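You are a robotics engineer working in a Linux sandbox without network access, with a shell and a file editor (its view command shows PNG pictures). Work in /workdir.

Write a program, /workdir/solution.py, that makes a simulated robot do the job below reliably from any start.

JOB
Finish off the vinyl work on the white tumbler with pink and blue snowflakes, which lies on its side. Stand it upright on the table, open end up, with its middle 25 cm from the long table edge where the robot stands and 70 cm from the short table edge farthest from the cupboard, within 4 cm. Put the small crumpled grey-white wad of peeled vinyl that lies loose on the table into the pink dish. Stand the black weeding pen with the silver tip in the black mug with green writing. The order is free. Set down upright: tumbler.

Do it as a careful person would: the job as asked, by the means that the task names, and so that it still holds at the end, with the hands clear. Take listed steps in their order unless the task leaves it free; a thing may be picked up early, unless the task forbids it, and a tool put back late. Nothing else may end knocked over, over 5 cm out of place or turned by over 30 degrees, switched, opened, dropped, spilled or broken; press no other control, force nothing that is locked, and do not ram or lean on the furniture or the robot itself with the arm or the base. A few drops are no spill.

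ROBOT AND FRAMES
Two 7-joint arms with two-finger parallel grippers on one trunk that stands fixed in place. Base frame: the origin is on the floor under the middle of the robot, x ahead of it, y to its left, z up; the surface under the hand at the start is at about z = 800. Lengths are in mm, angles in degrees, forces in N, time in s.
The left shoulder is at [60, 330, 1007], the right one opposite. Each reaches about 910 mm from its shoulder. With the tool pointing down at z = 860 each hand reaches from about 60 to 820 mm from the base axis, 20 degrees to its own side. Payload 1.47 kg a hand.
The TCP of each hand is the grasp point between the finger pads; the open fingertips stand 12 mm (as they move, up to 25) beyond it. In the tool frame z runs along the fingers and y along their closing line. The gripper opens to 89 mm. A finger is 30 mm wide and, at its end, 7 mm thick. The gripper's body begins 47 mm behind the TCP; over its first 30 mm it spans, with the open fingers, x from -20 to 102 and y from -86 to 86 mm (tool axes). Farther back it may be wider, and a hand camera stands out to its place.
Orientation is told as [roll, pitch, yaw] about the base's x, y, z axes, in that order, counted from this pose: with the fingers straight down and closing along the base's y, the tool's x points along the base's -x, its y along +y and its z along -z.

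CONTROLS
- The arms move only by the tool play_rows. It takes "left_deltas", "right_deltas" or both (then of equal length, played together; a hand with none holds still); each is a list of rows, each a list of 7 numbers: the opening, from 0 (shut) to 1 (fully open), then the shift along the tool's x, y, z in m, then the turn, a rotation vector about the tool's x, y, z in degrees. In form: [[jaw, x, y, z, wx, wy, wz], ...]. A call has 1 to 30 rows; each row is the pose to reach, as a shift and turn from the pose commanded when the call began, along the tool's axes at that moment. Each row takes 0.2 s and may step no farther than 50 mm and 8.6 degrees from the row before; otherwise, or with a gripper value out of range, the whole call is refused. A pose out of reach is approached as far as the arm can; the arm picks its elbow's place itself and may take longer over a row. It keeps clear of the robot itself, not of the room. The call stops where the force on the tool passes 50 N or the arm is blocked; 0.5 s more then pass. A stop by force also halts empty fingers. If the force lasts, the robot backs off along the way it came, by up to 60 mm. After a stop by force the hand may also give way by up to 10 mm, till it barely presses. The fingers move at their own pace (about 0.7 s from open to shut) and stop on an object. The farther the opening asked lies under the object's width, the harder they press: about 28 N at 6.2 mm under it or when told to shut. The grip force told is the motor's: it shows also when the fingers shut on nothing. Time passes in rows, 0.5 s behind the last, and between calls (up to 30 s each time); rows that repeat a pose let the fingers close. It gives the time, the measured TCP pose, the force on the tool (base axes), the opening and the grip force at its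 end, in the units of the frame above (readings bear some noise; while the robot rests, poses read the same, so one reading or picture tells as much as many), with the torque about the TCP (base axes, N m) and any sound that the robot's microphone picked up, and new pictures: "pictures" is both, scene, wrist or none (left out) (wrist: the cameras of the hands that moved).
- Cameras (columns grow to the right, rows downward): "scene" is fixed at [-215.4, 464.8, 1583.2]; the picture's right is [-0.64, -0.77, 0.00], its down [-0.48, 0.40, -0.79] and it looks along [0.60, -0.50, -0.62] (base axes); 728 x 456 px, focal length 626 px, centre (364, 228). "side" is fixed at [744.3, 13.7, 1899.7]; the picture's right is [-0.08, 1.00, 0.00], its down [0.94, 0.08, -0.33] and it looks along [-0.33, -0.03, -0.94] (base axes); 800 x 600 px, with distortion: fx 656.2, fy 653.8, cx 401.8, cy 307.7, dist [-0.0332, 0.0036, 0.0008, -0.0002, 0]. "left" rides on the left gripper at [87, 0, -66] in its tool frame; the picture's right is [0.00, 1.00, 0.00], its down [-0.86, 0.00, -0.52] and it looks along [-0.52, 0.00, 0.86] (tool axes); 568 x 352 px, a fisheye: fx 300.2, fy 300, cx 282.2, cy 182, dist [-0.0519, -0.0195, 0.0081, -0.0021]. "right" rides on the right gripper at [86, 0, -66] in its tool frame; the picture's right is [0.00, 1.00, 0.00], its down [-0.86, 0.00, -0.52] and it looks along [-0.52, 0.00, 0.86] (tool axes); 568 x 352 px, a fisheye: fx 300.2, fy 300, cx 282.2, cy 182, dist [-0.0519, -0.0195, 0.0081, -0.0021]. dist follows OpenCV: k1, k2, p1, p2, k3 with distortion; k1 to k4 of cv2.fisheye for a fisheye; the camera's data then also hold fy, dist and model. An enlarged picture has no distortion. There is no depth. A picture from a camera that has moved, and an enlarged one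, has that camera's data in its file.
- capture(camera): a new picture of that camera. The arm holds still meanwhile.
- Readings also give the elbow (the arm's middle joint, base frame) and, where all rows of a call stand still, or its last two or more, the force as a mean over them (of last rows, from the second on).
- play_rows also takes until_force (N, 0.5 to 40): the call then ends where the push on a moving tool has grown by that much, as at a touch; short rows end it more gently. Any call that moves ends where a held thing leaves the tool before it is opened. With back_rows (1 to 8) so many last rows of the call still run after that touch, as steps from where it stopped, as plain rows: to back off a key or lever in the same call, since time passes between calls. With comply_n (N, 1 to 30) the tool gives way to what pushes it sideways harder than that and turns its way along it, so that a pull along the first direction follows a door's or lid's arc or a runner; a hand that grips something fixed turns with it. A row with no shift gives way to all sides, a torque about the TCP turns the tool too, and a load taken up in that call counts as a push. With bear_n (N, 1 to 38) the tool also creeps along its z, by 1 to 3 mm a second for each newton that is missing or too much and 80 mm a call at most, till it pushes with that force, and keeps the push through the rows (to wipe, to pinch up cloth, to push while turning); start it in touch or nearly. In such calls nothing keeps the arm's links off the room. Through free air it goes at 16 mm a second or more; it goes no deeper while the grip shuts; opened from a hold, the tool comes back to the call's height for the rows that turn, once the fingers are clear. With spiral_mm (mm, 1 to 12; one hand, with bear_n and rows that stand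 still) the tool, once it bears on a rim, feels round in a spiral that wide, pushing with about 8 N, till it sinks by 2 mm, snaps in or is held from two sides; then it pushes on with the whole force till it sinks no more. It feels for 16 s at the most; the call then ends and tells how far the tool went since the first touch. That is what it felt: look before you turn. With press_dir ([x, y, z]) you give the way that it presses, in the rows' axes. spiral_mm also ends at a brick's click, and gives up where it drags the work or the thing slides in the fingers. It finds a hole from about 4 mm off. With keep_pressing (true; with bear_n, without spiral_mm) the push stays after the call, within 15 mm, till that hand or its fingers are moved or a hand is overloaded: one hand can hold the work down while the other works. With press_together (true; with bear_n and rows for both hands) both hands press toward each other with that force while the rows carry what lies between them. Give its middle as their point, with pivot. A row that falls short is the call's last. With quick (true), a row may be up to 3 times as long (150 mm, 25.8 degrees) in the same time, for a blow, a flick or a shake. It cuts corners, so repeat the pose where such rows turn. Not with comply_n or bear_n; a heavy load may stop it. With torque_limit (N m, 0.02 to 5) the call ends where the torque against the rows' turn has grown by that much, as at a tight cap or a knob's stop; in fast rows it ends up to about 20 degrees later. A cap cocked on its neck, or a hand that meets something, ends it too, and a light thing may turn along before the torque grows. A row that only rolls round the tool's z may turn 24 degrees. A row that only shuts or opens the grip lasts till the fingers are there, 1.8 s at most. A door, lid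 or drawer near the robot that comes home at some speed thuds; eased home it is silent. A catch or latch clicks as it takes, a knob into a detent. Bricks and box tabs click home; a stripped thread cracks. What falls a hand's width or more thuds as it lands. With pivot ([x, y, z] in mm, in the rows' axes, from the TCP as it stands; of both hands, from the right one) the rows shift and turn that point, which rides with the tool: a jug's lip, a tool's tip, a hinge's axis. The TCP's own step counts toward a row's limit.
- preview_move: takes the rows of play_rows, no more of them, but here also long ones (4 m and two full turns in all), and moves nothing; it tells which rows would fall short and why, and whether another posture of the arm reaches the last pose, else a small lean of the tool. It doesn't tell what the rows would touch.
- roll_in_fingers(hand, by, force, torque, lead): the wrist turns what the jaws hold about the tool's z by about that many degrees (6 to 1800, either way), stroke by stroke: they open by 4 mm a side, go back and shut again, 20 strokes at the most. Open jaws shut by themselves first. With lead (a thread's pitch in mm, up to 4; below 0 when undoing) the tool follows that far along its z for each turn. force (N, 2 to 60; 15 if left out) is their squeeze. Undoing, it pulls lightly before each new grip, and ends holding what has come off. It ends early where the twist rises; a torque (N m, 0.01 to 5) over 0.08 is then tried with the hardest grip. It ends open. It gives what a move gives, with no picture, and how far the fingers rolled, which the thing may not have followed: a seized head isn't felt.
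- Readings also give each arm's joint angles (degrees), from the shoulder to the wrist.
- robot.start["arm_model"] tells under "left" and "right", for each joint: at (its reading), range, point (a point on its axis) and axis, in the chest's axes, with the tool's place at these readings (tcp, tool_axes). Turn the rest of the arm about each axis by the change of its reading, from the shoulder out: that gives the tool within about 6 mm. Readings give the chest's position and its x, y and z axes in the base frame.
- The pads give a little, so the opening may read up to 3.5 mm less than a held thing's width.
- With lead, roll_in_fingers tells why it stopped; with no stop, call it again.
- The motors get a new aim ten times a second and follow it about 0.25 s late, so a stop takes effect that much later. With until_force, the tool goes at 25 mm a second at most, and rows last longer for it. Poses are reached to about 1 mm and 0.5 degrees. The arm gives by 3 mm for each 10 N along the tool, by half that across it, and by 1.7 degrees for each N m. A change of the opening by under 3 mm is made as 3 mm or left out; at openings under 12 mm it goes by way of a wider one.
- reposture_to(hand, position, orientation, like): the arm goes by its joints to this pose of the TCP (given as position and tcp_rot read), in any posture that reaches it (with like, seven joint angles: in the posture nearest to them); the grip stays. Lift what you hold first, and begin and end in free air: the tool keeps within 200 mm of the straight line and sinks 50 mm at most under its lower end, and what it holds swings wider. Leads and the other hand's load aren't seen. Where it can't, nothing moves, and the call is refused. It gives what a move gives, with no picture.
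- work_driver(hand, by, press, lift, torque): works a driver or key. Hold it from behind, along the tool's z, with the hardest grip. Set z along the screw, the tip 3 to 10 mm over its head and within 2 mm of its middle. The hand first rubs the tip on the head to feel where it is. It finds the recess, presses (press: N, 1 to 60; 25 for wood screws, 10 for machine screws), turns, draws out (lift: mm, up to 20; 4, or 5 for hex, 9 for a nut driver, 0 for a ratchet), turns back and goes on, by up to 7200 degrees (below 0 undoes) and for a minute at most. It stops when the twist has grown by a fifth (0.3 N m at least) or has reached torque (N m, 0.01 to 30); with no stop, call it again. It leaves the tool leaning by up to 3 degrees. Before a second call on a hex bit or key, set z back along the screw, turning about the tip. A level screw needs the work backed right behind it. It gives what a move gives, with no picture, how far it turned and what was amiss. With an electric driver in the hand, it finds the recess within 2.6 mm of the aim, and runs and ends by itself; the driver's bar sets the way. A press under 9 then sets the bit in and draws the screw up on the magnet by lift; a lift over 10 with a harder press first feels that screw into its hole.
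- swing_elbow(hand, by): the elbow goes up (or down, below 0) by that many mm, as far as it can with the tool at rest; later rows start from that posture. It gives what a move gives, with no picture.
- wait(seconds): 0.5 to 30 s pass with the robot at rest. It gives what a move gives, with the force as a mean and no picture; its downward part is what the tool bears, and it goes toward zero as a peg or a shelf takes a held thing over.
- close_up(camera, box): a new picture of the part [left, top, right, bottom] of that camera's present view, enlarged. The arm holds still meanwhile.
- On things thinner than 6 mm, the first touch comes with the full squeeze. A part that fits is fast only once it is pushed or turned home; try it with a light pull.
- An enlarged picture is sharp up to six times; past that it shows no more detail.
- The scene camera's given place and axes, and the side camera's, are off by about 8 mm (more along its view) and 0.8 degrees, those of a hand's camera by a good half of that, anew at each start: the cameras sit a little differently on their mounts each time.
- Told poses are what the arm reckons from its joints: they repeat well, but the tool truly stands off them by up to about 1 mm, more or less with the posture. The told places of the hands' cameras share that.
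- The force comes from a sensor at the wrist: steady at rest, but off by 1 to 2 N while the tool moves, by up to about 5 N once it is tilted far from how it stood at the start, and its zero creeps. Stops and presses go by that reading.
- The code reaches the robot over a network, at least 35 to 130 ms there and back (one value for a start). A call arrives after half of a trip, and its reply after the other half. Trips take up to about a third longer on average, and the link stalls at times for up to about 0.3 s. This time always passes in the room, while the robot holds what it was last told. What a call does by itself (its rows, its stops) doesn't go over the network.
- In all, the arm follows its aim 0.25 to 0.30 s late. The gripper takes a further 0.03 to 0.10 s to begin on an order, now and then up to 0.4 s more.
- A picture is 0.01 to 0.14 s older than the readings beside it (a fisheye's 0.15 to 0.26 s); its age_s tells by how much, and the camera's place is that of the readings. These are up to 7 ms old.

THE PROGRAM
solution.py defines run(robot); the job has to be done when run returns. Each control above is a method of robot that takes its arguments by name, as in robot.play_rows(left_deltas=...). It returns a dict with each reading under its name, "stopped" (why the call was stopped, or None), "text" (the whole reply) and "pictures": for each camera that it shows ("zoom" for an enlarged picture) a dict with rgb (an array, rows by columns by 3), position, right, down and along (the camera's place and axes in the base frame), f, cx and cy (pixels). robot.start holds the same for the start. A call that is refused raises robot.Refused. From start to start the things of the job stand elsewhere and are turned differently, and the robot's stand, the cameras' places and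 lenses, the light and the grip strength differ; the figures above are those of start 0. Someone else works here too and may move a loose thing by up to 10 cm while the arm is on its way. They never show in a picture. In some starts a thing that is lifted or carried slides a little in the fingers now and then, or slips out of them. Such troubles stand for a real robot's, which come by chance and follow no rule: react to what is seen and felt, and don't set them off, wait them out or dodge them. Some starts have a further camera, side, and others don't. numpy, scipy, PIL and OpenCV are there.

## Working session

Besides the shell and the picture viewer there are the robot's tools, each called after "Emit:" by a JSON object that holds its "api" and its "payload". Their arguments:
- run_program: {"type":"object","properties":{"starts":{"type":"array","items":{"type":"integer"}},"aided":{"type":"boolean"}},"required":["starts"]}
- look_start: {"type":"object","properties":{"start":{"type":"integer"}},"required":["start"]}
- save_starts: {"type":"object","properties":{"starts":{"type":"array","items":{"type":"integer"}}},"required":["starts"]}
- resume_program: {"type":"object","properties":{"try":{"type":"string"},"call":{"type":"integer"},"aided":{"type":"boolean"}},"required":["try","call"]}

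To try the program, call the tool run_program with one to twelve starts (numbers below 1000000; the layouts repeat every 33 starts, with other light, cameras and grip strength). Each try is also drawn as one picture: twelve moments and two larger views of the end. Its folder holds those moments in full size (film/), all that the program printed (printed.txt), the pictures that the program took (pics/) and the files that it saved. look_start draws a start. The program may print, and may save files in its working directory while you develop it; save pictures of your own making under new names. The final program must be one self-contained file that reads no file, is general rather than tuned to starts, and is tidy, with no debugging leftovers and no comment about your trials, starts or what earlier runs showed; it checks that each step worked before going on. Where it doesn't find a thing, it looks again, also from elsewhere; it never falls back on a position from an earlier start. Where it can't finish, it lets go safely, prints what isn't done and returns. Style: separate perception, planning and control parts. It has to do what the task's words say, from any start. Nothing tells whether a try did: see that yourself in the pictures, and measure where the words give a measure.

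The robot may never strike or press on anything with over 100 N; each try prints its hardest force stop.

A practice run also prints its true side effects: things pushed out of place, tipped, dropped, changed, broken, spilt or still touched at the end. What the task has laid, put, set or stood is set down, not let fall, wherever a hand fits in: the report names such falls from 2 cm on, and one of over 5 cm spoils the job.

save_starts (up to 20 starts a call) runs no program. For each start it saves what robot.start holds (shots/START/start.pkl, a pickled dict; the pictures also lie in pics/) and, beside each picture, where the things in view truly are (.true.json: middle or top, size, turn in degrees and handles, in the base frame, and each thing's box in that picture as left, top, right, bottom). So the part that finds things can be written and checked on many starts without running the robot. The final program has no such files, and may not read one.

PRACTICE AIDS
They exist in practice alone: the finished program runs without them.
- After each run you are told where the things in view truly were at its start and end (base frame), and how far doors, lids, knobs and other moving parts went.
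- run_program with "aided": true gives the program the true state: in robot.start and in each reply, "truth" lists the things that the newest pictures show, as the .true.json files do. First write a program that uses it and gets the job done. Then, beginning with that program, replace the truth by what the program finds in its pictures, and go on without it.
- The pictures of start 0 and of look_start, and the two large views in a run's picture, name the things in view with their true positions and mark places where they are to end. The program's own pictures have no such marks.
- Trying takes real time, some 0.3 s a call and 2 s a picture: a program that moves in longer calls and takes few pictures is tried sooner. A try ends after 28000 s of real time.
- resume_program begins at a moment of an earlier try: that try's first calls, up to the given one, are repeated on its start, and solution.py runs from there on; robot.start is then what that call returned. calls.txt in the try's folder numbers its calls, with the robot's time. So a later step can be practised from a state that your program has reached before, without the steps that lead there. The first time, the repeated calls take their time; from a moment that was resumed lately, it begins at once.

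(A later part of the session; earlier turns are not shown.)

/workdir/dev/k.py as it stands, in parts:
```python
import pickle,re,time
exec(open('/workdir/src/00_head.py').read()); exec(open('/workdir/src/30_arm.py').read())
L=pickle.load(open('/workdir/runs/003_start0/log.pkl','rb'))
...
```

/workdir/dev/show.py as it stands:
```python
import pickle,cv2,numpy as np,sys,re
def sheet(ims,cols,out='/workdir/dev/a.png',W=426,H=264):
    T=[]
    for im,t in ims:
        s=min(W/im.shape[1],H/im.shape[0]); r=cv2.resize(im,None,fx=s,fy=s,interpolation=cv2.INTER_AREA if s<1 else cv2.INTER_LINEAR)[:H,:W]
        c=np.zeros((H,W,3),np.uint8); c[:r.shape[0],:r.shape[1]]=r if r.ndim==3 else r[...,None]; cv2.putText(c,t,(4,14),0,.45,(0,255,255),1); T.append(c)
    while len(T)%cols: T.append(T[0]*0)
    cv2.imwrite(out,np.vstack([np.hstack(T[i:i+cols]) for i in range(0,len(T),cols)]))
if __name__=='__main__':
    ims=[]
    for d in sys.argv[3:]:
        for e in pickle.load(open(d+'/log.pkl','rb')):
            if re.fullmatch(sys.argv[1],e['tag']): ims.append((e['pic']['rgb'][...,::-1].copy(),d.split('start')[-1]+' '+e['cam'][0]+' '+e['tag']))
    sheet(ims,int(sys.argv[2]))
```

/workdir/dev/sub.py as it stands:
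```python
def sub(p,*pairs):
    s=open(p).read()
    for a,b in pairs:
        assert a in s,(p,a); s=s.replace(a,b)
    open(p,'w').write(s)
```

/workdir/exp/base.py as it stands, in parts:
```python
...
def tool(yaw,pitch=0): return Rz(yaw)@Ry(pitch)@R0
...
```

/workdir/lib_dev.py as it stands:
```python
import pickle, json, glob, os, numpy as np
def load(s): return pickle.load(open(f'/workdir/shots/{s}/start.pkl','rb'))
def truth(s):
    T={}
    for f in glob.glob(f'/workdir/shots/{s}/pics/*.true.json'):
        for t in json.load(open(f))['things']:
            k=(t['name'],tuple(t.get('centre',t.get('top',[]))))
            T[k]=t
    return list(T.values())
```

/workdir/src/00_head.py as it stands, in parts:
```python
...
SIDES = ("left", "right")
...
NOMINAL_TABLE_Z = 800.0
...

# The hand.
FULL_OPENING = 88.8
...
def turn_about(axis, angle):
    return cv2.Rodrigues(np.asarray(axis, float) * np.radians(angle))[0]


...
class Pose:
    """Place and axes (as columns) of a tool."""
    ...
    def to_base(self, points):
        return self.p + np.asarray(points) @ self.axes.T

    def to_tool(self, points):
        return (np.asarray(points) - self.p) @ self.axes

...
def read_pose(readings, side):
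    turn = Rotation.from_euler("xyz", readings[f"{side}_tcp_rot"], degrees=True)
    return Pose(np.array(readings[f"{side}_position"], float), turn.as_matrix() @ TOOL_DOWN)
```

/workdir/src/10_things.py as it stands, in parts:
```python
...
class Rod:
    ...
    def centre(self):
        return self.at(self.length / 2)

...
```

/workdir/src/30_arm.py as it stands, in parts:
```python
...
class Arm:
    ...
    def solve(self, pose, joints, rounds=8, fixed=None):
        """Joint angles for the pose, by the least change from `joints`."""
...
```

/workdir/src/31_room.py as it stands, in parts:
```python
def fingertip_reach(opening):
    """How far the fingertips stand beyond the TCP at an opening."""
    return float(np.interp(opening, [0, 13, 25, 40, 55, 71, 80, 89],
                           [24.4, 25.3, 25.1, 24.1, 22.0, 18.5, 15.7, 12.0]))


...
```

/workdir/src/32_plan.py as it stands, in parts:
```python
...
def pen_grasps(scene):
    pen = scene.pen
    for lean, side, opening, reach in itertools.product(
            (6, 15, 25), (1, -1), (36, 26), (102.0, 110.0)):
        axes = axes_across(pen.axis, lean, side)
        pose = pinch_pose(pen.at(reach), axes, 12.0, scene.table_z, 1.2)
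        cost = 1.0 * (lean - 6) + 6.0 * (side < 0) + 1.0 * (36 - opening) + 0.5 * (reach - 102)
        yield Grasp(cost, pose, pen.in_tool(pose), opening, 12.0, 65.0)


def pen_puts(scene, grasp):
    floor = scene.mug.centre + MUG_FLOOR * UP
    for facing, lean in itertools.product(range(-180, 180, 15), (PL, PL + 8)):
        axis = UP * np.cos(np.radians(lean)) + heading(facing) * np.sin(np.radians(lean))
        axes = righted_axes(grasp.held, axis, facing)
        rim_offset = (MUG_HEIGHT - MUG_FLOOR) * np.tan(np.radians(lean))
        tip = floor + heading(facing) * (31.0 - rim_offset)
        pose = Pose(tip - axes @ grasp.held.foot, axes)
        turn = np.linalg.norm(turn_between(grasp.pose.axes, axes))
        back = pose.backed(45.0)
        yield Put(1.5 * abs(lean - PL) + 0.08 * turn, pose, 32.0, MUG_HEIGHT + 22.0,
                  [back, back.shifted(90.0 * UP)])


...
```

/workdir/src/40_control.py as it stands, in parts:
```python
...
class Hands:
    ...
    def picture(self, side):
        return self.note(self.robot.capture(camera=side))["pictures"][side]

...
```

View /workdir/dev/a.png

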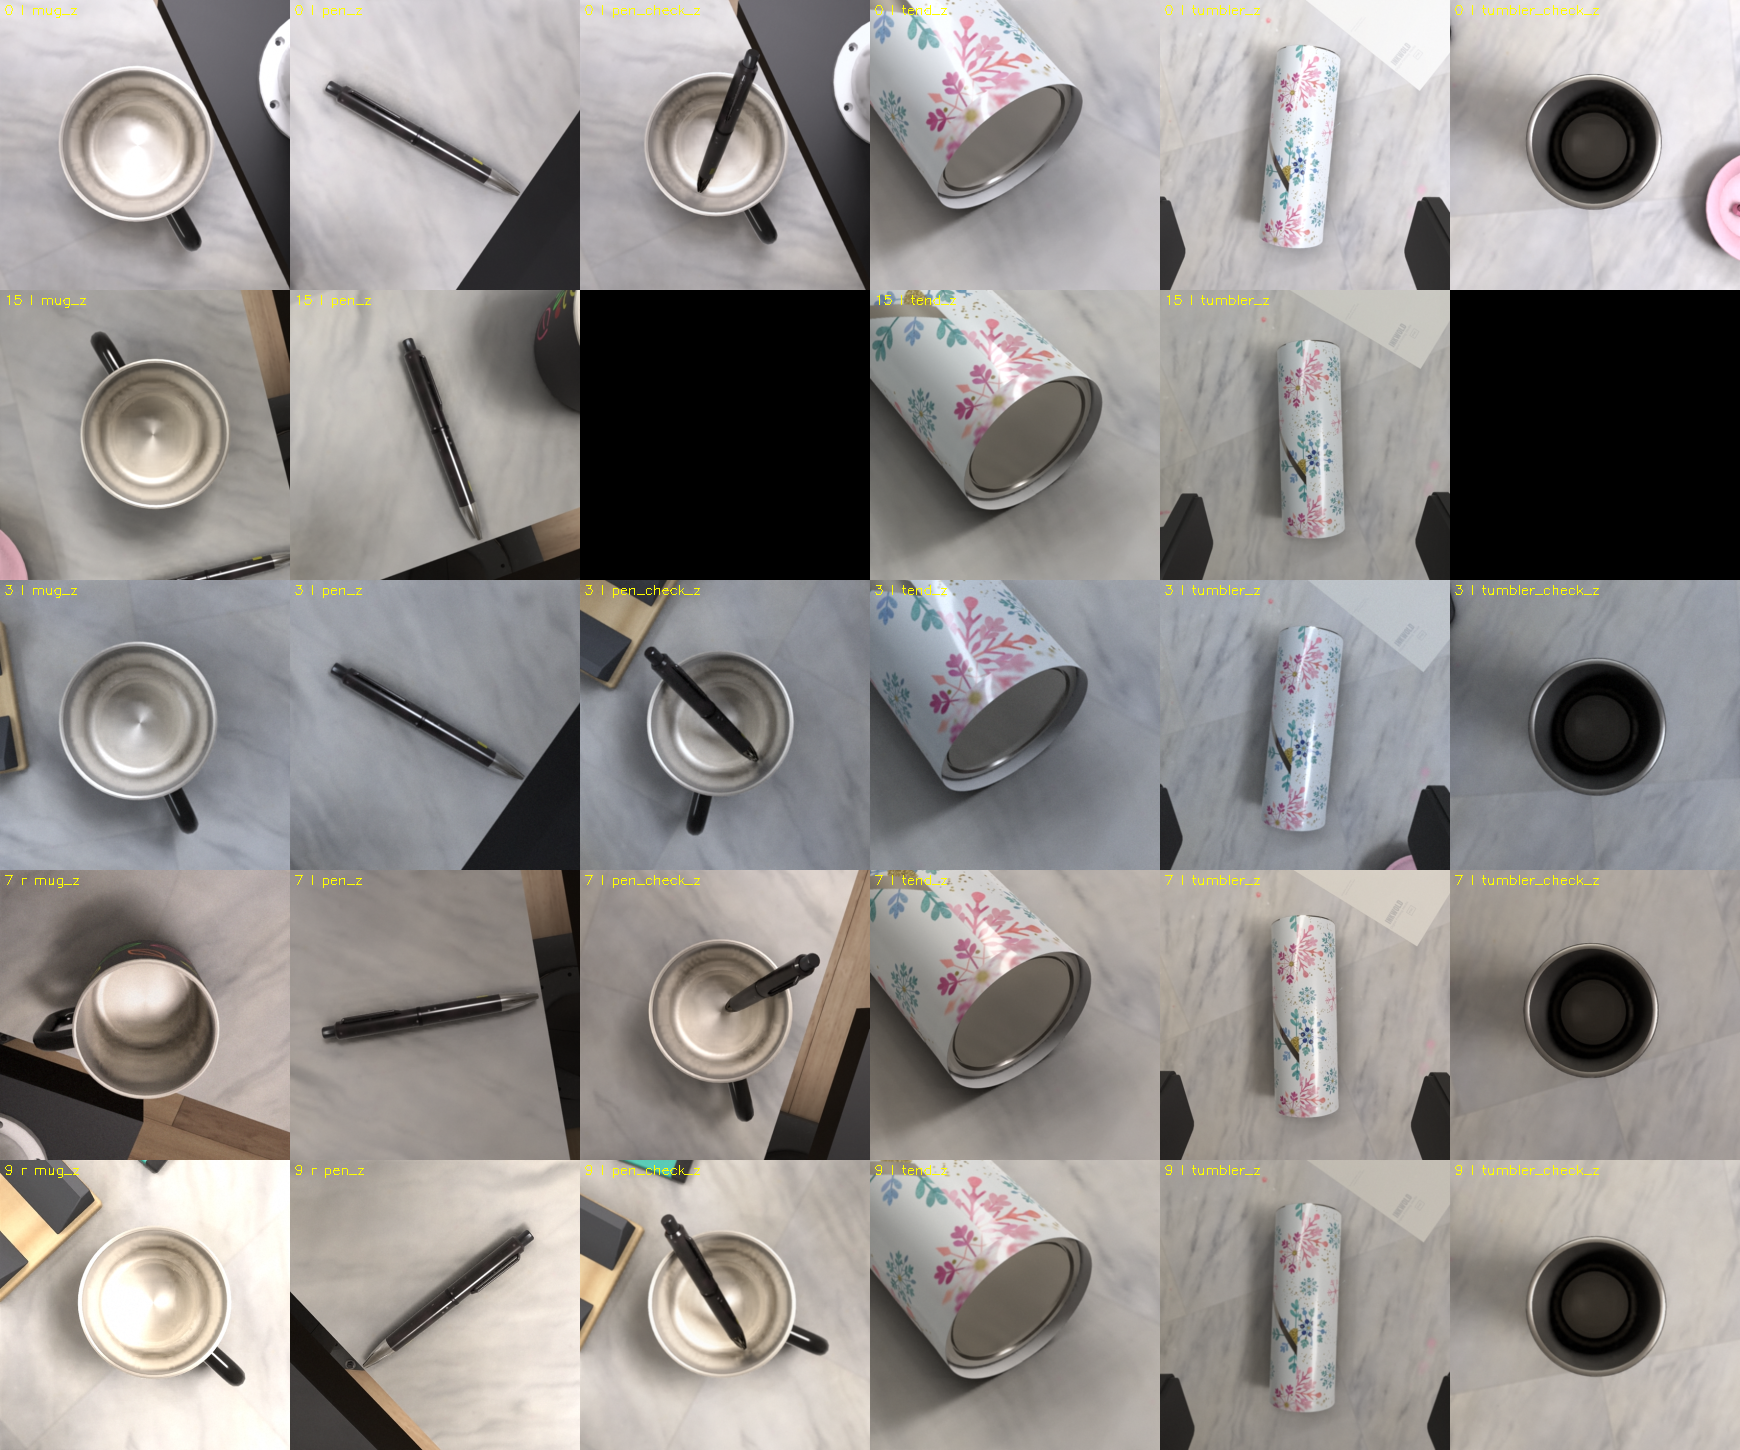

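```bash
cd /workdir; cat > src/20_view.py <<'E'
# ---------------------------------------------------------------------------
# Perception: pictures and maps
# ---------------------------------------------------------------------------

def blur(image, sigma):
    return cv2.GaussianBlur(image.astype(np.float32), (0, 0), sigma)


def masked_blur(image, mask, sigma):
    """Local mean of an image over the pixels of a mask."""
    weight = mask.astype(np.float32)
    if image.ndim == 3:
        return blur(image * weight[..., None], sigma) / (blur(weight, sigma)[..., None] + 1e-6)
    return blur(image * weight, sigma) / (blur(weight, sigma) + 1e-6)


def ramp(values, low, high):
    """0 at `low`, 1 at `high` and straight between them."""
    return np.clip((values - low) / (high - low), 0.0, 1.0)


def disc(radius):
    return cv2.getStructuringElement(cv2.MORPH_ELLIPSE, (2 * int(radius) + 1,) * 2)


def best_cell(score):
    return np.array(np.unravel_index(np.argmax(score), score.shape))


class Grid:
    """A level map: rows run along the base's x and columns along its y."""

    def __init__(self, low, high, step):
        self.low, self.step = np.array(low[:2], float), float(step)
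        self.shape = tuple(int(n) + 1 for n in (np.array(high[:2]) - self.low) / step)

    @classmethod
    def around(cls, centre, reach, step):
        return cls(centre[:2] - reach, centre[:2] + reach, step)

    def place(self, cells, z):
        level = self.low + self.step * np.asarray(cells, float)
        return np.concatenate([level, np.full(level.shape[:-1] + (1,), z)], -1)

    def cell(self, points):
        return (np.asarray(points)[..., :2] - self.low) / self.step

    def points(self, z):
        return self.place(np.moveaxis(np.indices(self.shape), 0, -1), z)


class View:
    """A picture of a hand's camera.

    `mount` (shift and turn in the tool's axes) corrects the camera's told place;
    `colour` is the picture divided by the colour of the table.
    """

    def __init__(self, picture, side, tool, opening, mount):
        self.picture, self.side, self.tool, self.mount = picture, side, tool, mount
        self.rgb = picture["rgb"].astype(np.float32) + 2.0
        self.height, self.width = self.rgb.shape[:2]
        self.focal = np.array([picture["f"], picture.get("fy", picture["f"])], float)
        self.middle = np.array([picture["cx"], picture["cy"]], float)
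        self.lens = picture["dist"] if picture.get("model") == "fisheye" else None
        told = np.column_stack([picture[name] for name in ("right", "down", "along")])
        self.told = Pose(np.array(picture["position"], float),
                         Rotation.from_matrix(told).as_matrix())
        self.clear = self.clear_pixels(opening)
        self.colour = self.rgb / self.table_colour()

    def frame(self, mount=None):
        mount = self.mount if mount is None else mount
        return Pose(self.told.p + self.tool.axes @ mount[:3],
                    turn_about(self.tool.axes @ mount[3:], 1.0) @ self.told.axes)

    @property
    def position(self):
        return self.frame().p

    def pixels(self, points):
        local = self.frame().to_tool(points)
        if self.lens is None:
            scale = 1.0 / np.maximum(local[..., 2], 1e-3)
        else:
            radius = np.hypot(local[..., 0], local[..., 1]) + 1e-9
            angle = np.minimum(np.arctan2(radius, local[..., 2]), 1.4)
            scale = angle * np.polyval([*self.lens[::-1], 1.0], angle ** 2) / radius
        return local[..., :2] * scale[..., None] * self.focal + self.middle

    def rays(self, pixels):
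        """Directions in the camera's own axes."""
        flat = (np.asarray(pixels, float) - self.middle) / self.focal
        if self.lens is not None:
            angles = np.linspace(0.0, 1.3, 200)
            radius = np.linalg.norm(flat, axis=-1) + 1e-9
            angle = np.interp(radius, angles * np.polyval([*self.lens[::-1], 1.0], angles ** 2),
                              angles)
            flat = flat * (np.tan(angle) / radius)[..., None]
        return np.concatenate([flat, np.ones(flat.shape[:-1] + (1,))], -1)

    def ground(self, rays, z, mount=None):
        """Where rays meet a level plane."""
        frame = self.frame(mount)
        rays = rays @ frame.axes.T
        return frame.p + rays * ((z - frame.p[2]) / np.minimum(rays[..., 2:], -1e-3))

    def pixel_size(self, points):
        return np.linalg.norm(points - self.position, axis=-1) / self.focal[0]

    def clear_pixels(self, opening):
        """Marks what is neither the lens's dark rim nor the camera's own fingers."""
        clear = np.ones((self.height, self.width), np.uint8)
        for sign in (1.0, -1.0):
            for box in finger_boxes(opening):
                outline = self.pixels(self.tool.to_base(box * [1.0, sign, 1.0]))
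                outline = np.clip(outline, -2e4, 2e4).astype(np.int32)
                cv2.fillConvexPoly(clear, cv2.convexHull(outline), 0)
        if self.lens is not None:
            rows, columns = np.indices(clear.shape)
            clear[np.hypot(columns - self.width / 2, rows - self.height / 2) > 282.0] = 0
        return clear

    def table_colour(self):
        """The commonest light colour, which is the table's."""
        colours = self.rgb[::4, ::4][self.clear[::4, ::4] > 0]
        if len(colours) < 50:
            return self.rgb.mean(axis=(0, 1))
        light = colours.mean(axis=1)
        tint = np.log(colours / light[:, None])
        usable = (light > 0.5 * np.percentile(light, 85)) & (np.ptp(tint, axis=1) < 0.3)
        return np.median(colours[usable] if usable.sum() > 20 else colours, axis=0)

    def sample(self, points, image=None):
        """Values of an image (the colour, if none is given) at points, and where they are seen."""
        pixels = self.pixels(points).astype(np.float32)
        shape, flat = pixels.shape[:-1], pixels.reshape(-1, 2)
        padded = np.full((-(-len(flat) // 512) * 512, 2), -9.0, np.float32)
        padded[:len(flat)] = np.clip(flat, -9.0, 9e3)

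        def read(source, method, border):
            values = cv2.remap(source, padded.reshape(-1, 512, 2), None, method, borderMode=border)
            return values.reshape(len(padded), -1)[:len(flat)].reshape(shape + source.shape[2:])
        values = read(self.colour if image is None else image, cv2.INTER_LINEAR,
                      cv2.BORDER_REPLICATE)
        return values, read(self.clear, cv2.INTER_NEAREST, cv2.BORDER_CONSTANT) > 0

    def map(self, grid, z):
        """The colours on a level plane, and where the plane is seen."""
        middle = grid.place(np.array(grid.shape) / 2, z)
        pixels_per_cell = grid.step / self.pixel_size(middle)
        image = blur(self.colour, 0.4 * pixels_per_cell) if pixels_per_cell > 1.5 else self.colour
        return self.sample(grid.points(z), image)


def finger_boxes(opening):
    """Corners of boxes that cover one finger and its links, in the tool's frame."""
    pad, tip = opening / 2, fingertip_reach(opening)
    return [np.array(list(itertools.product(*spans))) for spans in (
        ((-19.0, 19.0), (pad - 3.0, pad + 12.0), (tip - 45.0, tip + 5.0)),
        ((-19.0, 19.0), (pad - 3.0, pad + 19.0), (tip - 50.0, tip - 8.0)),
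        ((-20.0, 20.0), (max(pad - 14.0, 0.0), pad + 42.0), (tip - 75.0, tip - 27.0)))]


def lightness(colour):
    return colour.mean(axis=-1)


def redness(colour):
    return np.log(colour[..., 0] / colour[..., 1])


def blueness(colour):
    return np.log(colour[..., 2] / colour[..., 1])
E
cat > dev/d.py <<'E'
import sys,glob,pickle,time,re,os
sys.path.insert(0,'/workdir/dev'); sys.path.insert(0,'/workdir')
from show import sheet
_src=''.join(open(f).read() for f in sorted(glob.glob('/workdir/src/[0-4]*.py')))
open('/tmp/allsrc.py','w').write(_src)
exec(compile(_src,'/tmp/allsrc.py','exec'))
np.set_printoptions(precision=2,suppress=True,linewidth=170)
RUNS=sorted(glob.glob('/workdir/runs/00[57]_*'),key=lambda d:int(d.split('start')[-1]))
def views(d,pat='start|s_.*',mounts=None):
    mounts=mounts or {s:np.zeros(6) for s in SIDES}; V=[]
    for e in pickle.load(open(d+'/log.pkl','rb')):
        if re.fullmatch(pat,e['tag']):
            v=View(e['pic'],e['cam'],read_pose(e['st'],e['cam']),e['st'][e['cam']+'_grip_width'],mounts[e['cam']]); v.tag=e['tag']; v.truth=e['st'].get('truth',[]); V.append(v)
    return V
def show(c,k=150): return np.clip(c[...,::-1]*k if c.ndim==3 else c*k,0,255).astype(np.uint8).copy()
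def up(a): return a[::-1,::-1].copy()
def sn(d): return d.split('start')[-1]
E
cat > /tmp/t.py <<'E'
exec(open('/workdir/dev/d.py').read())
ims=[]
for d in RUNS[1:4]:
    for v in views(d,'s_down|wad_hover|wad_closed|tumbler_z')[1:5]:
        im=show(v.colour); c,_=cv2.findContours(v.clear,cv2.RETR_LIST,cv2.CHAIN_APPROX_NONE); cv2.drawContours(im,c,-1,(0,255,0),1); ims.append((im,sn(d)+v.side+v.tag))
sheet(ims,4)
E
python3 /tmp/t.py
```

```text
(no output)
```

View /workdir/dev/a.png

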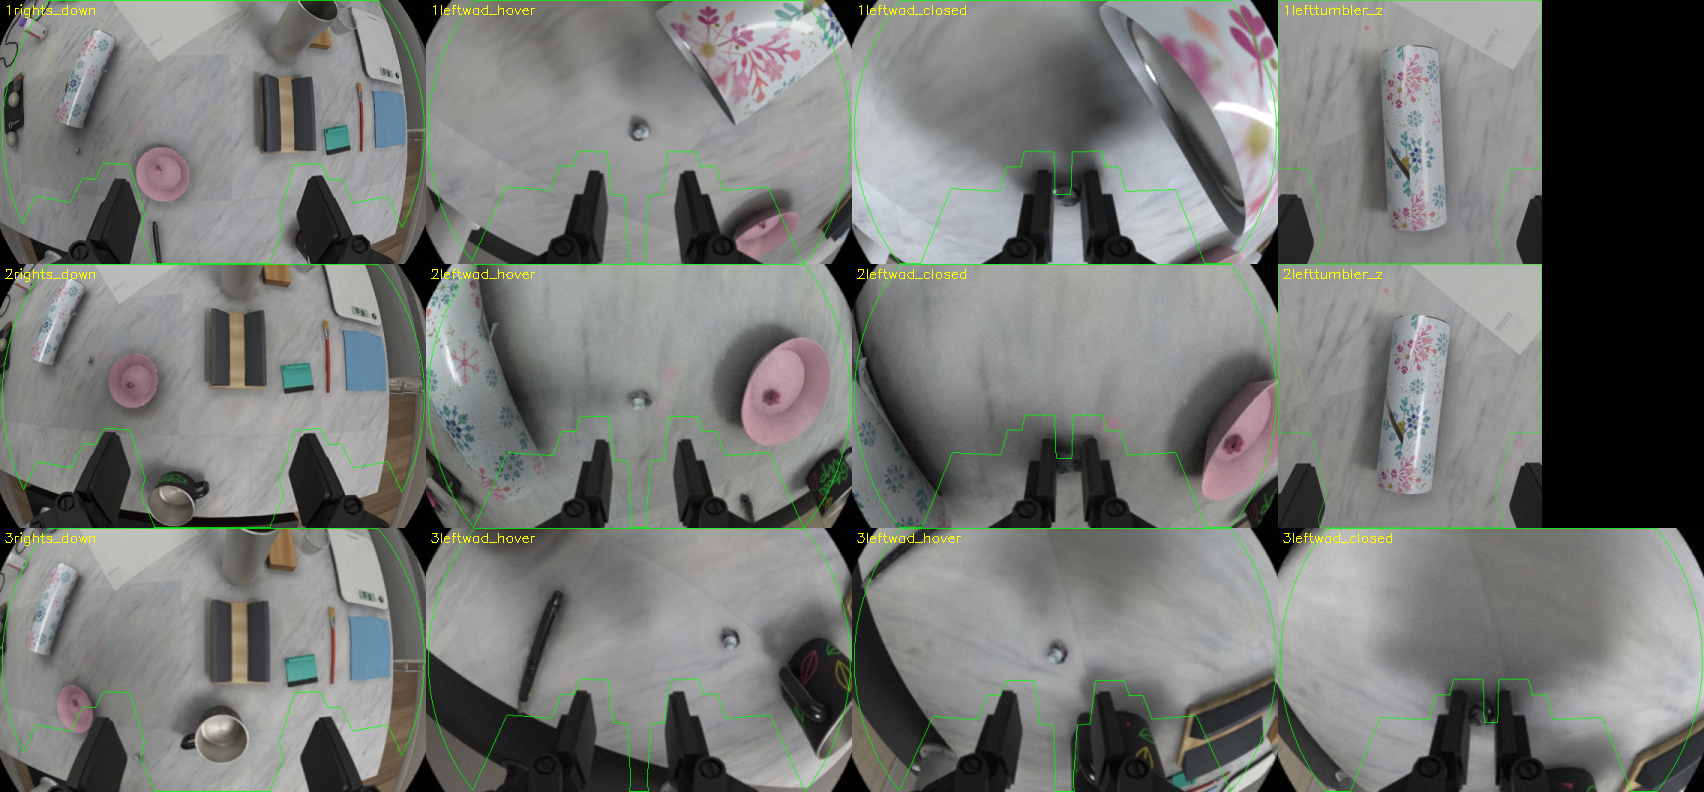

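```bash
cd /workdir; python3 - <<'E'
import sys; sys.path.insert(0,'dev')
from sub import sub
sub('src/20_view.py',("""        ((-19.0, 19.0), (pad - 3.0, pad + 12.0), (tip - 45.0, tip + 5.0)),
        ((-19.0, 19.0), (pad - 3.0, pad + 19.0), (tip - 50.0, tip - 8.0)),
        ((-20.0, 20.0), (max(pad - 14.0, 0.0), pad + 42.0), (tip - 75.0, tip - 27.0)))]""",
"""        ((-17.0, 17.0), (pad - 2.5, pad + 10.0), (tip - 55.0, tip + 4.0)),
        ((-17.0, 17.0), (pad - 2.5, pad + 16.0), (tip - 55.0, tip - 11.0)),
        ((-15.0, 15.0), (pad - 6.0, pad + 23.0), (tip - 60.0, tip - 36.0)),
        ((-15.0, 15.0), (pad - 14.0, pad + 34.0), (tip - 75.0, tip - 48.0)))]"""))
E
cat > src/21_table.py <<'E'
def grain_map(view, grid, z):
    """The fine pattern of the table top, and where it is seen."""
    colour, seen = view.map(grid, z)
    light = np.log(lightness(colour))
    seen &= (light > -0.6) & (np.ptp(np.log(colour), axis=-1) < 0.3)
    seen &= view.pixel_size(grid.points(z)) < 2.2
    return masked_blur(light, seen, 0.9) - masked_blur(light, seen, 5.0), seen


def matched_patches(first, second, grid, z, half=16, reach=9):
    """Places of the same patches in two grain maps, each with a 2 x 2 weight."""
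    (pattern, seen), (other, other_seen) = first, second
    usable = cv2.erode(np.uint8(seen & other_seen), np.ones((2 * half + 7,) * 2, np.uint8)) > 0
    wide = half + reach
    for row, column in itertools.product(range(wide, grid.shape[0] - wide, 14),
                                         range(wide, grid.shape[1] - wide, 14)):
        if not usable[row, column]:
            continue
        score = cv2.matchTemplate(
            other[row - wide:row + wide + 1, column - wide:column + wide + 1],
            pattern[row - half:row + half + 1, column - half:column + half + 1],
            cv2.TM_CCOEFF_NORMED)
        peak = best_cell(score)
        if score.max() < 0.6 or peak.min() == 0 or peak.max() == 2 * reach:
            continue
        top = score[peak[0] - 1:peak[0] + 2, peak[1] - 1:peak[1] + 2]
        cross = (top[2, 2] + top[0, 0] - top[0, 2] - top[2, 0]) / 4
        bend = -np.array([[top[0, 1] - 2 * top[1, 1] + top[2, 1], cross],
                          [cross, top[1, 0] - 2 * top[1, 1] + top[1, 2]]], float)
        if np.linalg.eigvalsh(bend)[0] < 0.01:
            continue
        shift = np.linalg.solve(bend, [(top[2, 1] - top[0, 1]) / 2, (top[1, 2] - top[1, 0]) / 2])
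        cell = np.array([row, column])
        yield (grid.place(cell, z), grid.place(cell + peak - reach + shift, z),
               np.linalg.cholesky(bend / (1.05 - score.max())))


def calibrate(views, mounts, z):
    """Corrects the camera mounts so that all views agree on the table; gives its height."""
    grid = Grid(SURVEY_LOW, SURVEY_HIGH, 2.0)
    maps = [grain_map(view, grid, z) for view in views]
    pairs = []
    for i, j in itertools.combinations(range(len(views)), 2):
        matches = list(matched_patches(maps[i], maps[j], grid, z))
        if matches:
            first, second, weights = map(np.array, zip(*matches))
            pairs.append((views[i], views[i].rays(views[i].pixels(first)),
                          views[j], views[j].rays(views[j].pixels(second)), weights))
    if sum(len(pair[4]) for pair in pairs) < 40:
        return z
    spread = np.r_[[4.0] * 3, [0.45] * 3, [4.0] * 3, [0.45] * 3, 3.0]

    def misses(values):
        mount, height = dict(zip(SIDES, values[:12].reshape(2, 6))), NOMINAL_TABLE_Z + values[12]
        apart = [np.einsum("ni,nij->nj", (a.ground(rays_a, height, mount[a.side])
                                          - b.ground(rays_b, height, mount[b.side]))[:, :2], weights)
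                 for a, rays_a, b, rays_b, weights in pairs]
        return np.concatenate([np.concatenate(apart).ravel()] + [values / spread / 2] * 16)

    values = np.r_[mounts["left"], mounts["right"], z - NOMINAL_TABLE_Z]
    for loss, scale in (("soft_l1", 1.0), ("cauchy", 0.6)):
        values = least_squares(misses, values, loss=loss, f_scale=scale, x_scale=spread).x
    for side, mount in zip(SIDES, values[:12].reshape(2, 6)):
        mounts[side][:] = mount
    calibrate.info = (sum(len(pair[4]) for pair in pairs), np.median(np.abs(misses(values))))
    return NOMINAL_TABLE_Z + values[12]
E
python3 - <<'E'
import sys; sys.path.insert(0,'/workdir/dev')
from sub import sub
sub('/workdir/src/00_head.py',("# The hand.","# The part of the room in which the things are looked for.\nSURVEY_LOW, SURVEY_HIGH = (100.0, -800.0), (980.0, 1150.0)\n\n# The hand."))
E
cat > /tmp/t.py <<'E'
exec(open('/workdir/dev/d.py').read())
C={}
for d in RUNS:
    t=time.time(); m={s:np.zeros(6) for s in SIDES}; V=views(d,mounts=m); z=800.
    for k in range(2):
        z=calibrate(V,m,z); print(sn(d),m['left'],m['right'],round(z,2),calibrate.info,round(time.time()-t,1))
    C[d]=(m,z)
pickle.dump(C,open('/tmp/cal.pkl','wb'))
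E
python3 /tmp/t.py
```

```text
0 [-5.17  5.46 -2.11 -0.01  0.07 -0.28] [-2.59 -2.05 -2.42 -0.11 -0.07 -0.14] 802.23 (2652, np.float64(0.6526200679623113)) 4.4
0 [-5.49  5.35 -2.35 -0.02  0.11 -0.3 ] [-2.47 -2.08 -2.44 -0.11 -0.09 -0.15] 802.34 (2595, np.float64(0.618573863192228)) 7.0
1 [-1.41 -1.34  2.65  0.15  0.1  -0.22] [-2.37 -1.61 -2.74 -0.03  0.46  0.79] 800.85 (2402, np.float64(0.35659403747973983)) 2.4
1 [-1.44 -1.36  2.59  0.15  0.1  -0.22] [-2.3  -1.61 -2.86 -0.03  0.45  0.79] 800.96 (2447, np.float64(0.34284968484168893)) 4.7
2 [ 8.91 -1.43 -3.1   0.07 -0.24  0.35] [-5.8   2.32 -2.37  0.26 -0.01 -0.27] 799.63 (2485, np.float64(0.26499628182130774)) 2.3
2 [ 8.89 -1.47 -3.18  0.06 -0.24  0.34] [-5.7   2.39 -2.46  0.26 -0.02 -0.26] 799.74 (2559, np.float64(0.24476140516129946)) 4.4
3 [-5.21  4.87  3.73  0.15 -0.   -0.36] [-7.4  -0.41 12.52  0.19  0.5   0.08] 800.58 (2045, np.float64(0.37335619428832567)) 2.2
3 [-5.15  4.82  3.76  0.15 -0.02 -0.35] [-7.49 -0.41 12.66  0.2   0.51  0.06] 800.54 (2204, np.float64(0.39441049199689937)) 4.3
5 [-2.94 -0.74  1.13 -0.42  0.18  0.17] [  5.55   5.09 -10.16  -0.3   -0.24  -0.09] 799.56 (2407, np.float64(0.39022213452162524)) 2.5
5 [-2.93 -0.74  1.09 -0.42  0.18  0.18] [  5.67   4.88 -10.24  -0.32  -0.25  -0.1 ] 799.56 (2560, np.float64(0.35349390498473166)) 4.7
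7 [-1.41  0.64 -3.19  0.04 -0.27 -0.75] [  7.05   0.29 -11.87  -0.27  -0.95   0.11] 803.05 (2389, np.float64(0.6008211262005243)) 2.7
7 [-1.42  0.55 -3.06  0.03 -0.27 -0.76] [  7.42   0.34 -11.65  -0.26  -1.     0.11] 802.9 (2418, np.float64(0.5758068253671793)) 5.1
8 [-1.77  4.99 -6.84  0.1  -0.18 -0.01] [ 0.86 -0.76 -9.05 -0.45 -0.17  0.29] 802.17 (2479, np.float64(0.46312119949348185)) 2.6
8 [-1.87  5.04 -6.86  0.1  -0.17 -0.02] [ 0.98 -0.74 -9.02 -0.45 -0.19  0.3 ] 802.17 (2543, np.float64(0.4345365133044343)) 5.0
9 [-4.16  0.14  6.76 -0.49 -0.45  0.22] [ 1.03 -1.26 -3.86  0.54 -0.38 -0.04] 801.53 (2568, np.float64(0.4632219840826386)) 2.6
9 [-4.08 -0.05  7.05 -0.52 -0.46  0.22] [ 1.11 -1.26 -3.92  0.54 -0.39 -0.05] 801.52 (2623, np.float64(0.44656157199455837)) 4.8
15 [  2.47  -3.17 -10.36  -0.18   0.16   0.1 ] [ 3.02  2.13 -0.9  -0.17 -0.97  0.  ] 801.03 (2457, np.float64(0.5467980928403937)) 2.4
15 [  2.57  -3.19 -10.44  -0.18   0.14   0.1 ] [ 3.05  2.06 -0.94 -0.17 -0.97  0.  ] 801.09 (2516, np.float64(0.48683179460211556)) 4.6
```

```bash
cd /workdir; cat >> dev/d.py <<'E'
def cal(d):
    C=pickle.load(open('/tmp/cal.pkl','rb')) if os.path.exists('/tmp/cal.pkl') else {}
    if d not in C:
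        m={s:np.zeros(6) for s in SIDES}; V=views(d,mounts=m); z=800.
        for k in range(2): z=calibrate(V,m,z)
        C[d]=(m,z); pickle.dump(C,open('/tmp/cal.pkl','wb'))
    return C[d]
def tr(V,name,first=True,size1=None):
    for v in V:
        for t in v.truth:
            if t['name']==name and (size1 is None or t['size'][1]==size1): return t
E
cat > /tmp/t.py <<'E'
exec(open('/workdir/dev/d.py').read())
ims=[]
for d in [RUNS[5],RUNS[6]]:
    m,z=cal(d); V=views(d,mounts=m); g=Grid(SURVEY_LOW,SURVEY_HIGH,2.)
    M=[v.map(g,z) for v in V]
    S=np.array([np.where(s[...,None]&(v.pixel_size(g.points(z))<2.4)[...,None],c,np.nan) for v,(c,s) in zip(V,M)])
    med=np.nan_to_num(np.nanmedian(S,0)); n=np.isfinite(S[...,0]).sum(0)
    ims+=[(up(show(med)),sn(d)),(up(show(n.astype(float),30)),'n')]
sheet(ims,2,W=976,H=441)
E
python3 /tmp/t.py 2>/dev/null
```

```text
(no output)
```

View /workdir/dev/a.png

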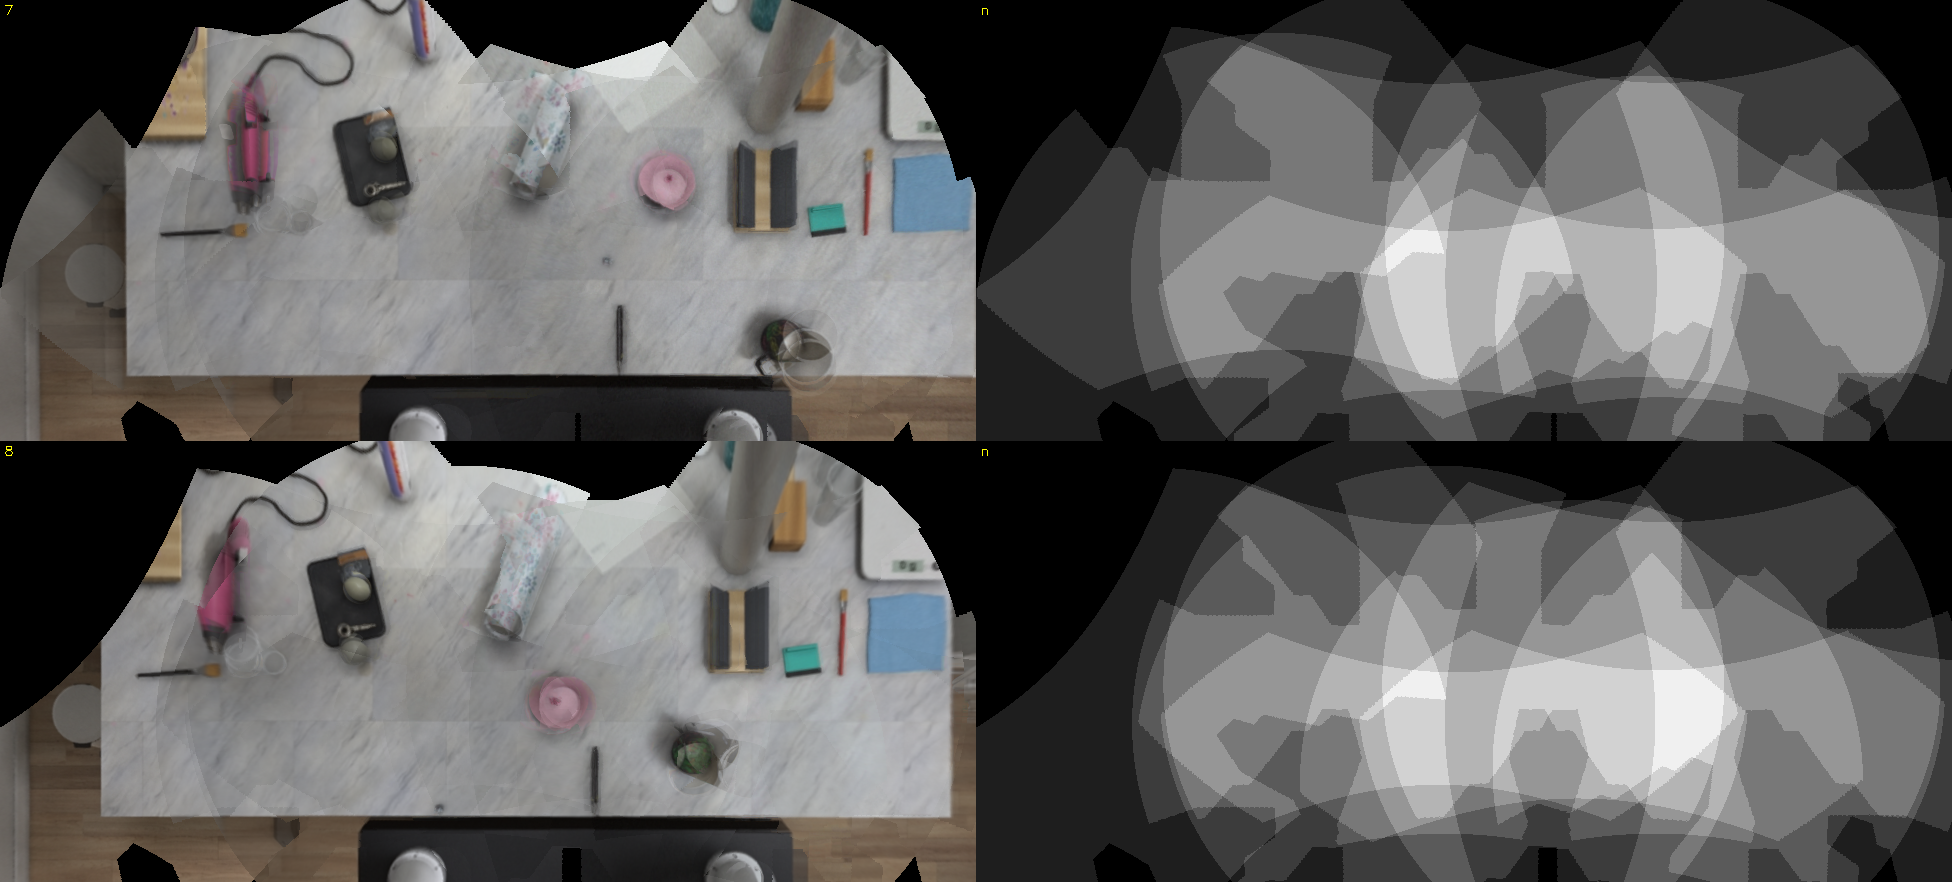

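```bash
cd /workdir; cat dev/p.py; python3 - <<'E'
import sys; sys.path.insert(0,'/workdir/dev')
from sub import sub
sub('/workdir/src/32_plan.py',("(6, 15, 25), (1, -1), (36, 26), (102.0, 110.0)","(6, 0), (1, -1), (36, 26), (102.0, 110.0, 94.0)"),
("cost = 1.0 * (lean - 6) + 6.0 * (side < 0) + 1.0 * (36 - opening) + 0.5 * (reach - 102)","cost = 6.0 - lean + 6.0 * (side < 0) + (36 - opening) + 0.5 * abs(reach - 102.0)"),
("(PL, PL + 8)","(18, 26, 10)"),("abs(lean - PL)","abs(lean - 18)"))
E
nproc
```

```text
import sys,time; sys.path.insert(0,'/workdir')
from lib_dev import *
for f in ('00_head','10_things','30_arm','31_room','32_plan'): exec(open(f'/workdir/src/{f}.py').read())
np.set_printoptions(precision=0,suppress=True,linewidth=170)
def scene_of(T):
    g=lambda n:[t for t in T if t['name']==n]
    sc=Scene(); t=g('snowflake tumbler')[0]; a=heading(t['yaw']+90.); c=np.array(t['centre'])
    sc.tumbler=Rod(c-a*102.5,a,205,37)
    sc.long_edge=(np.array([1.,0,0]),c[0]-458); sc.short_edge=(np.array([0,-1.,0]),-(c[1]+837))
    t=g('weeding pen')[0]; a=heading(t['yaw']+90.); sc.pen=Rod(np.array(t['centre'])-a*64-UP,a,PEN_LENGTH,6)
    w=sorted(g('vinyl wad'),key=lambda t:t['centre'][2]); sc.wad=Wad(np.array(w[0]['centre']))
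    sc.dish=Dish(at_height(g('scrap dish')[0]['centre'],800),[Wad(np.array(w[1]['centre']))])
    t=g('steel mug')[0]; sc.mug=Mug(at_height(t['centre'],800)-16*heading(t['yaw']-90.),t['yaw']-90.)
    return sc
if __name__=='__main__':
  for s in map(int,sys.argv[1:]):
    st=load(s); sc=scene_of(truth(s)); P=Planner(st,sc)
    for n in ('wad','pen','tumbler'):
        t=time.time(); side,g=P.pick(n); t=time.time()-t
        if g is None: print(s,n,'NONE',round(t,1)); continue
        q=P.arms[side].posture(g.pose); c,put,path=P.put(n,side,g,g.pose,q)
        qe=P.arms[side].follow(q,path+densely(put.hover,[put.pose]))[-1] if put else None
        print(s,n,side,round(t,1),'g',round(g.cost),g.opening,'x',round(bearing(g.pose.axes[:,0])),round(np.degrees(np.arcsin(g.pose.axes[2,0]))),'put',round(c),put and (round(put.cost),round(bearing(put.pose.axes[:,2])),round(np.degrees(np.arcsin(put.pose.axes[2,2]))),len(path)),qe)
2
```

```bash
cd /workdir; sed -i "s/for n in ('wad','pen','tumbler'):/for n in os.environ.get('N','wad pen tumbler').split():/" dev/p.py; N=pen python3 dev/p.py $(seq 0 22)
```

```text
0 pen left 2.5 g 4 36 x 0 -6 put 70 (12, -150, -24, 28) [  54.   54.    9.   64.   62.   77. -114.]
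1 pen left 2.9 g 4 36 x 0 -6 put 115 (22, -120, -32, 24) [ 47.  65.  44.  59.  19.  32. -76.]
2 pen left 2.0 g 4 36 x 0 -6 put 58 (6, 0, -24, 16) [ 60.  19.  25. 120. -83.  74. 134.]
3 pen left 1.6 g 4 36 x 0 -6 put 58 (18, -15, -16, 17) [  66.   29.   10.  108. -104.   61.  135.]
4 pen left 1.9 g 4 36 x 0 -6 put 73 (12, -135, -24, 26) [  42.   62.   20.   53.   52.   69. -105.]
5 pen left 1.9 g 4 36 x 0 -6 put 95 (6, -30, -24, 16) [  70.   21.    6.  117. -108.   45.  135.]
6 pen left 1.7 g 4 36 x 0 -6 put 79 (12, -135, -24, 26) [  49.   51.   22.   73.   61.   55. -111.]
7 pen left 1.9 g 4 36 x 0 -6 put 90 (11, -120, -24, 25) [ 36.  63.  50.  70.  32.  30. -93.]
8 pen left 1.7 g 4 36 x 0 -6 put 58 (18, -15, -16, 18) [  71.   27.    6.  110. -102.   61.  136.]
9 pen left 1.4 g 4 36 x 0 -6 put 72 (19, -30, -16, 18) [  81.   48.  -21.   78. -101.   29.  131.]
10 pen left 1.9 g 4 36 x 0 -6 put 58 (19, -30, -16, 19) [  65.   18.   23.  125. -110.   63.  140.]
11 pen left 2.2 g 4 36 x 0 -6 put 58 (19, -30, -16, 19) [  66.   20.   18.  122. -112.   60.  140.]
12 pen left 1.9 g 4 36 x 0 -6 put 58 (18, -15, -16, 18) [  64.   19.   17.  124. -103.   66.  140.]
13 pen left 1.9 g 4 36 x 0 -6 put 59 (6, -15, -24, 17) [ 55.  14.  35. 128. -91.  68. 135.]
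14 pen left 2.0 g 4 36 x 0 -6 put 58 (18, -15, -16, 18) [ 69.  20.  23. 123. -95.  75. 139.]
15 pen left 2.2 g 14 26 x 0 -6 put 58 (18, -15, -16, 18) [  76.   23.    5.  117. -100.   63.  138.]
16 pen left 2.6 g 4 36 x 0 -6 put 58 (6, 0, -24, 16) [ 68.  25.   3. 109. -86.  61. 129.]
17 pen left 2.1 g 4 36 x 0 -6 put 58 (6, 0, -24, 15) [ 58.  23.   6. 113. -92.  57. 130.]
18 pen left 1.9 g 4 36 x 0 -6 put 69 (12, -150, -24, 28) [  49.   40.    6.   85.   64.   79. -124.]
19 pen left 2.2 g 4 36 x 0 -6 put 81 (12, -135, -24, 26) [  43.   54.   33.   71.   51.   51. -107.]
20 pen left 2.0 g 4 36 x 0 -6 put 58 (18, -15, -16, 18) [  69.   23.   15.  118. -100.   68.  138.]
21 pen left 2.0 g 4 36 x 0 -6 put 58 (18, -15, -16, 18) [ 69.  20.  26. 124. -94.  77. 140.]
22 pen left 1.8 g 4 36 x 0 -6 put 58 (19, -30, -16, 19) [  78.   28.   -1.  109. -112.   49.  139.]
```

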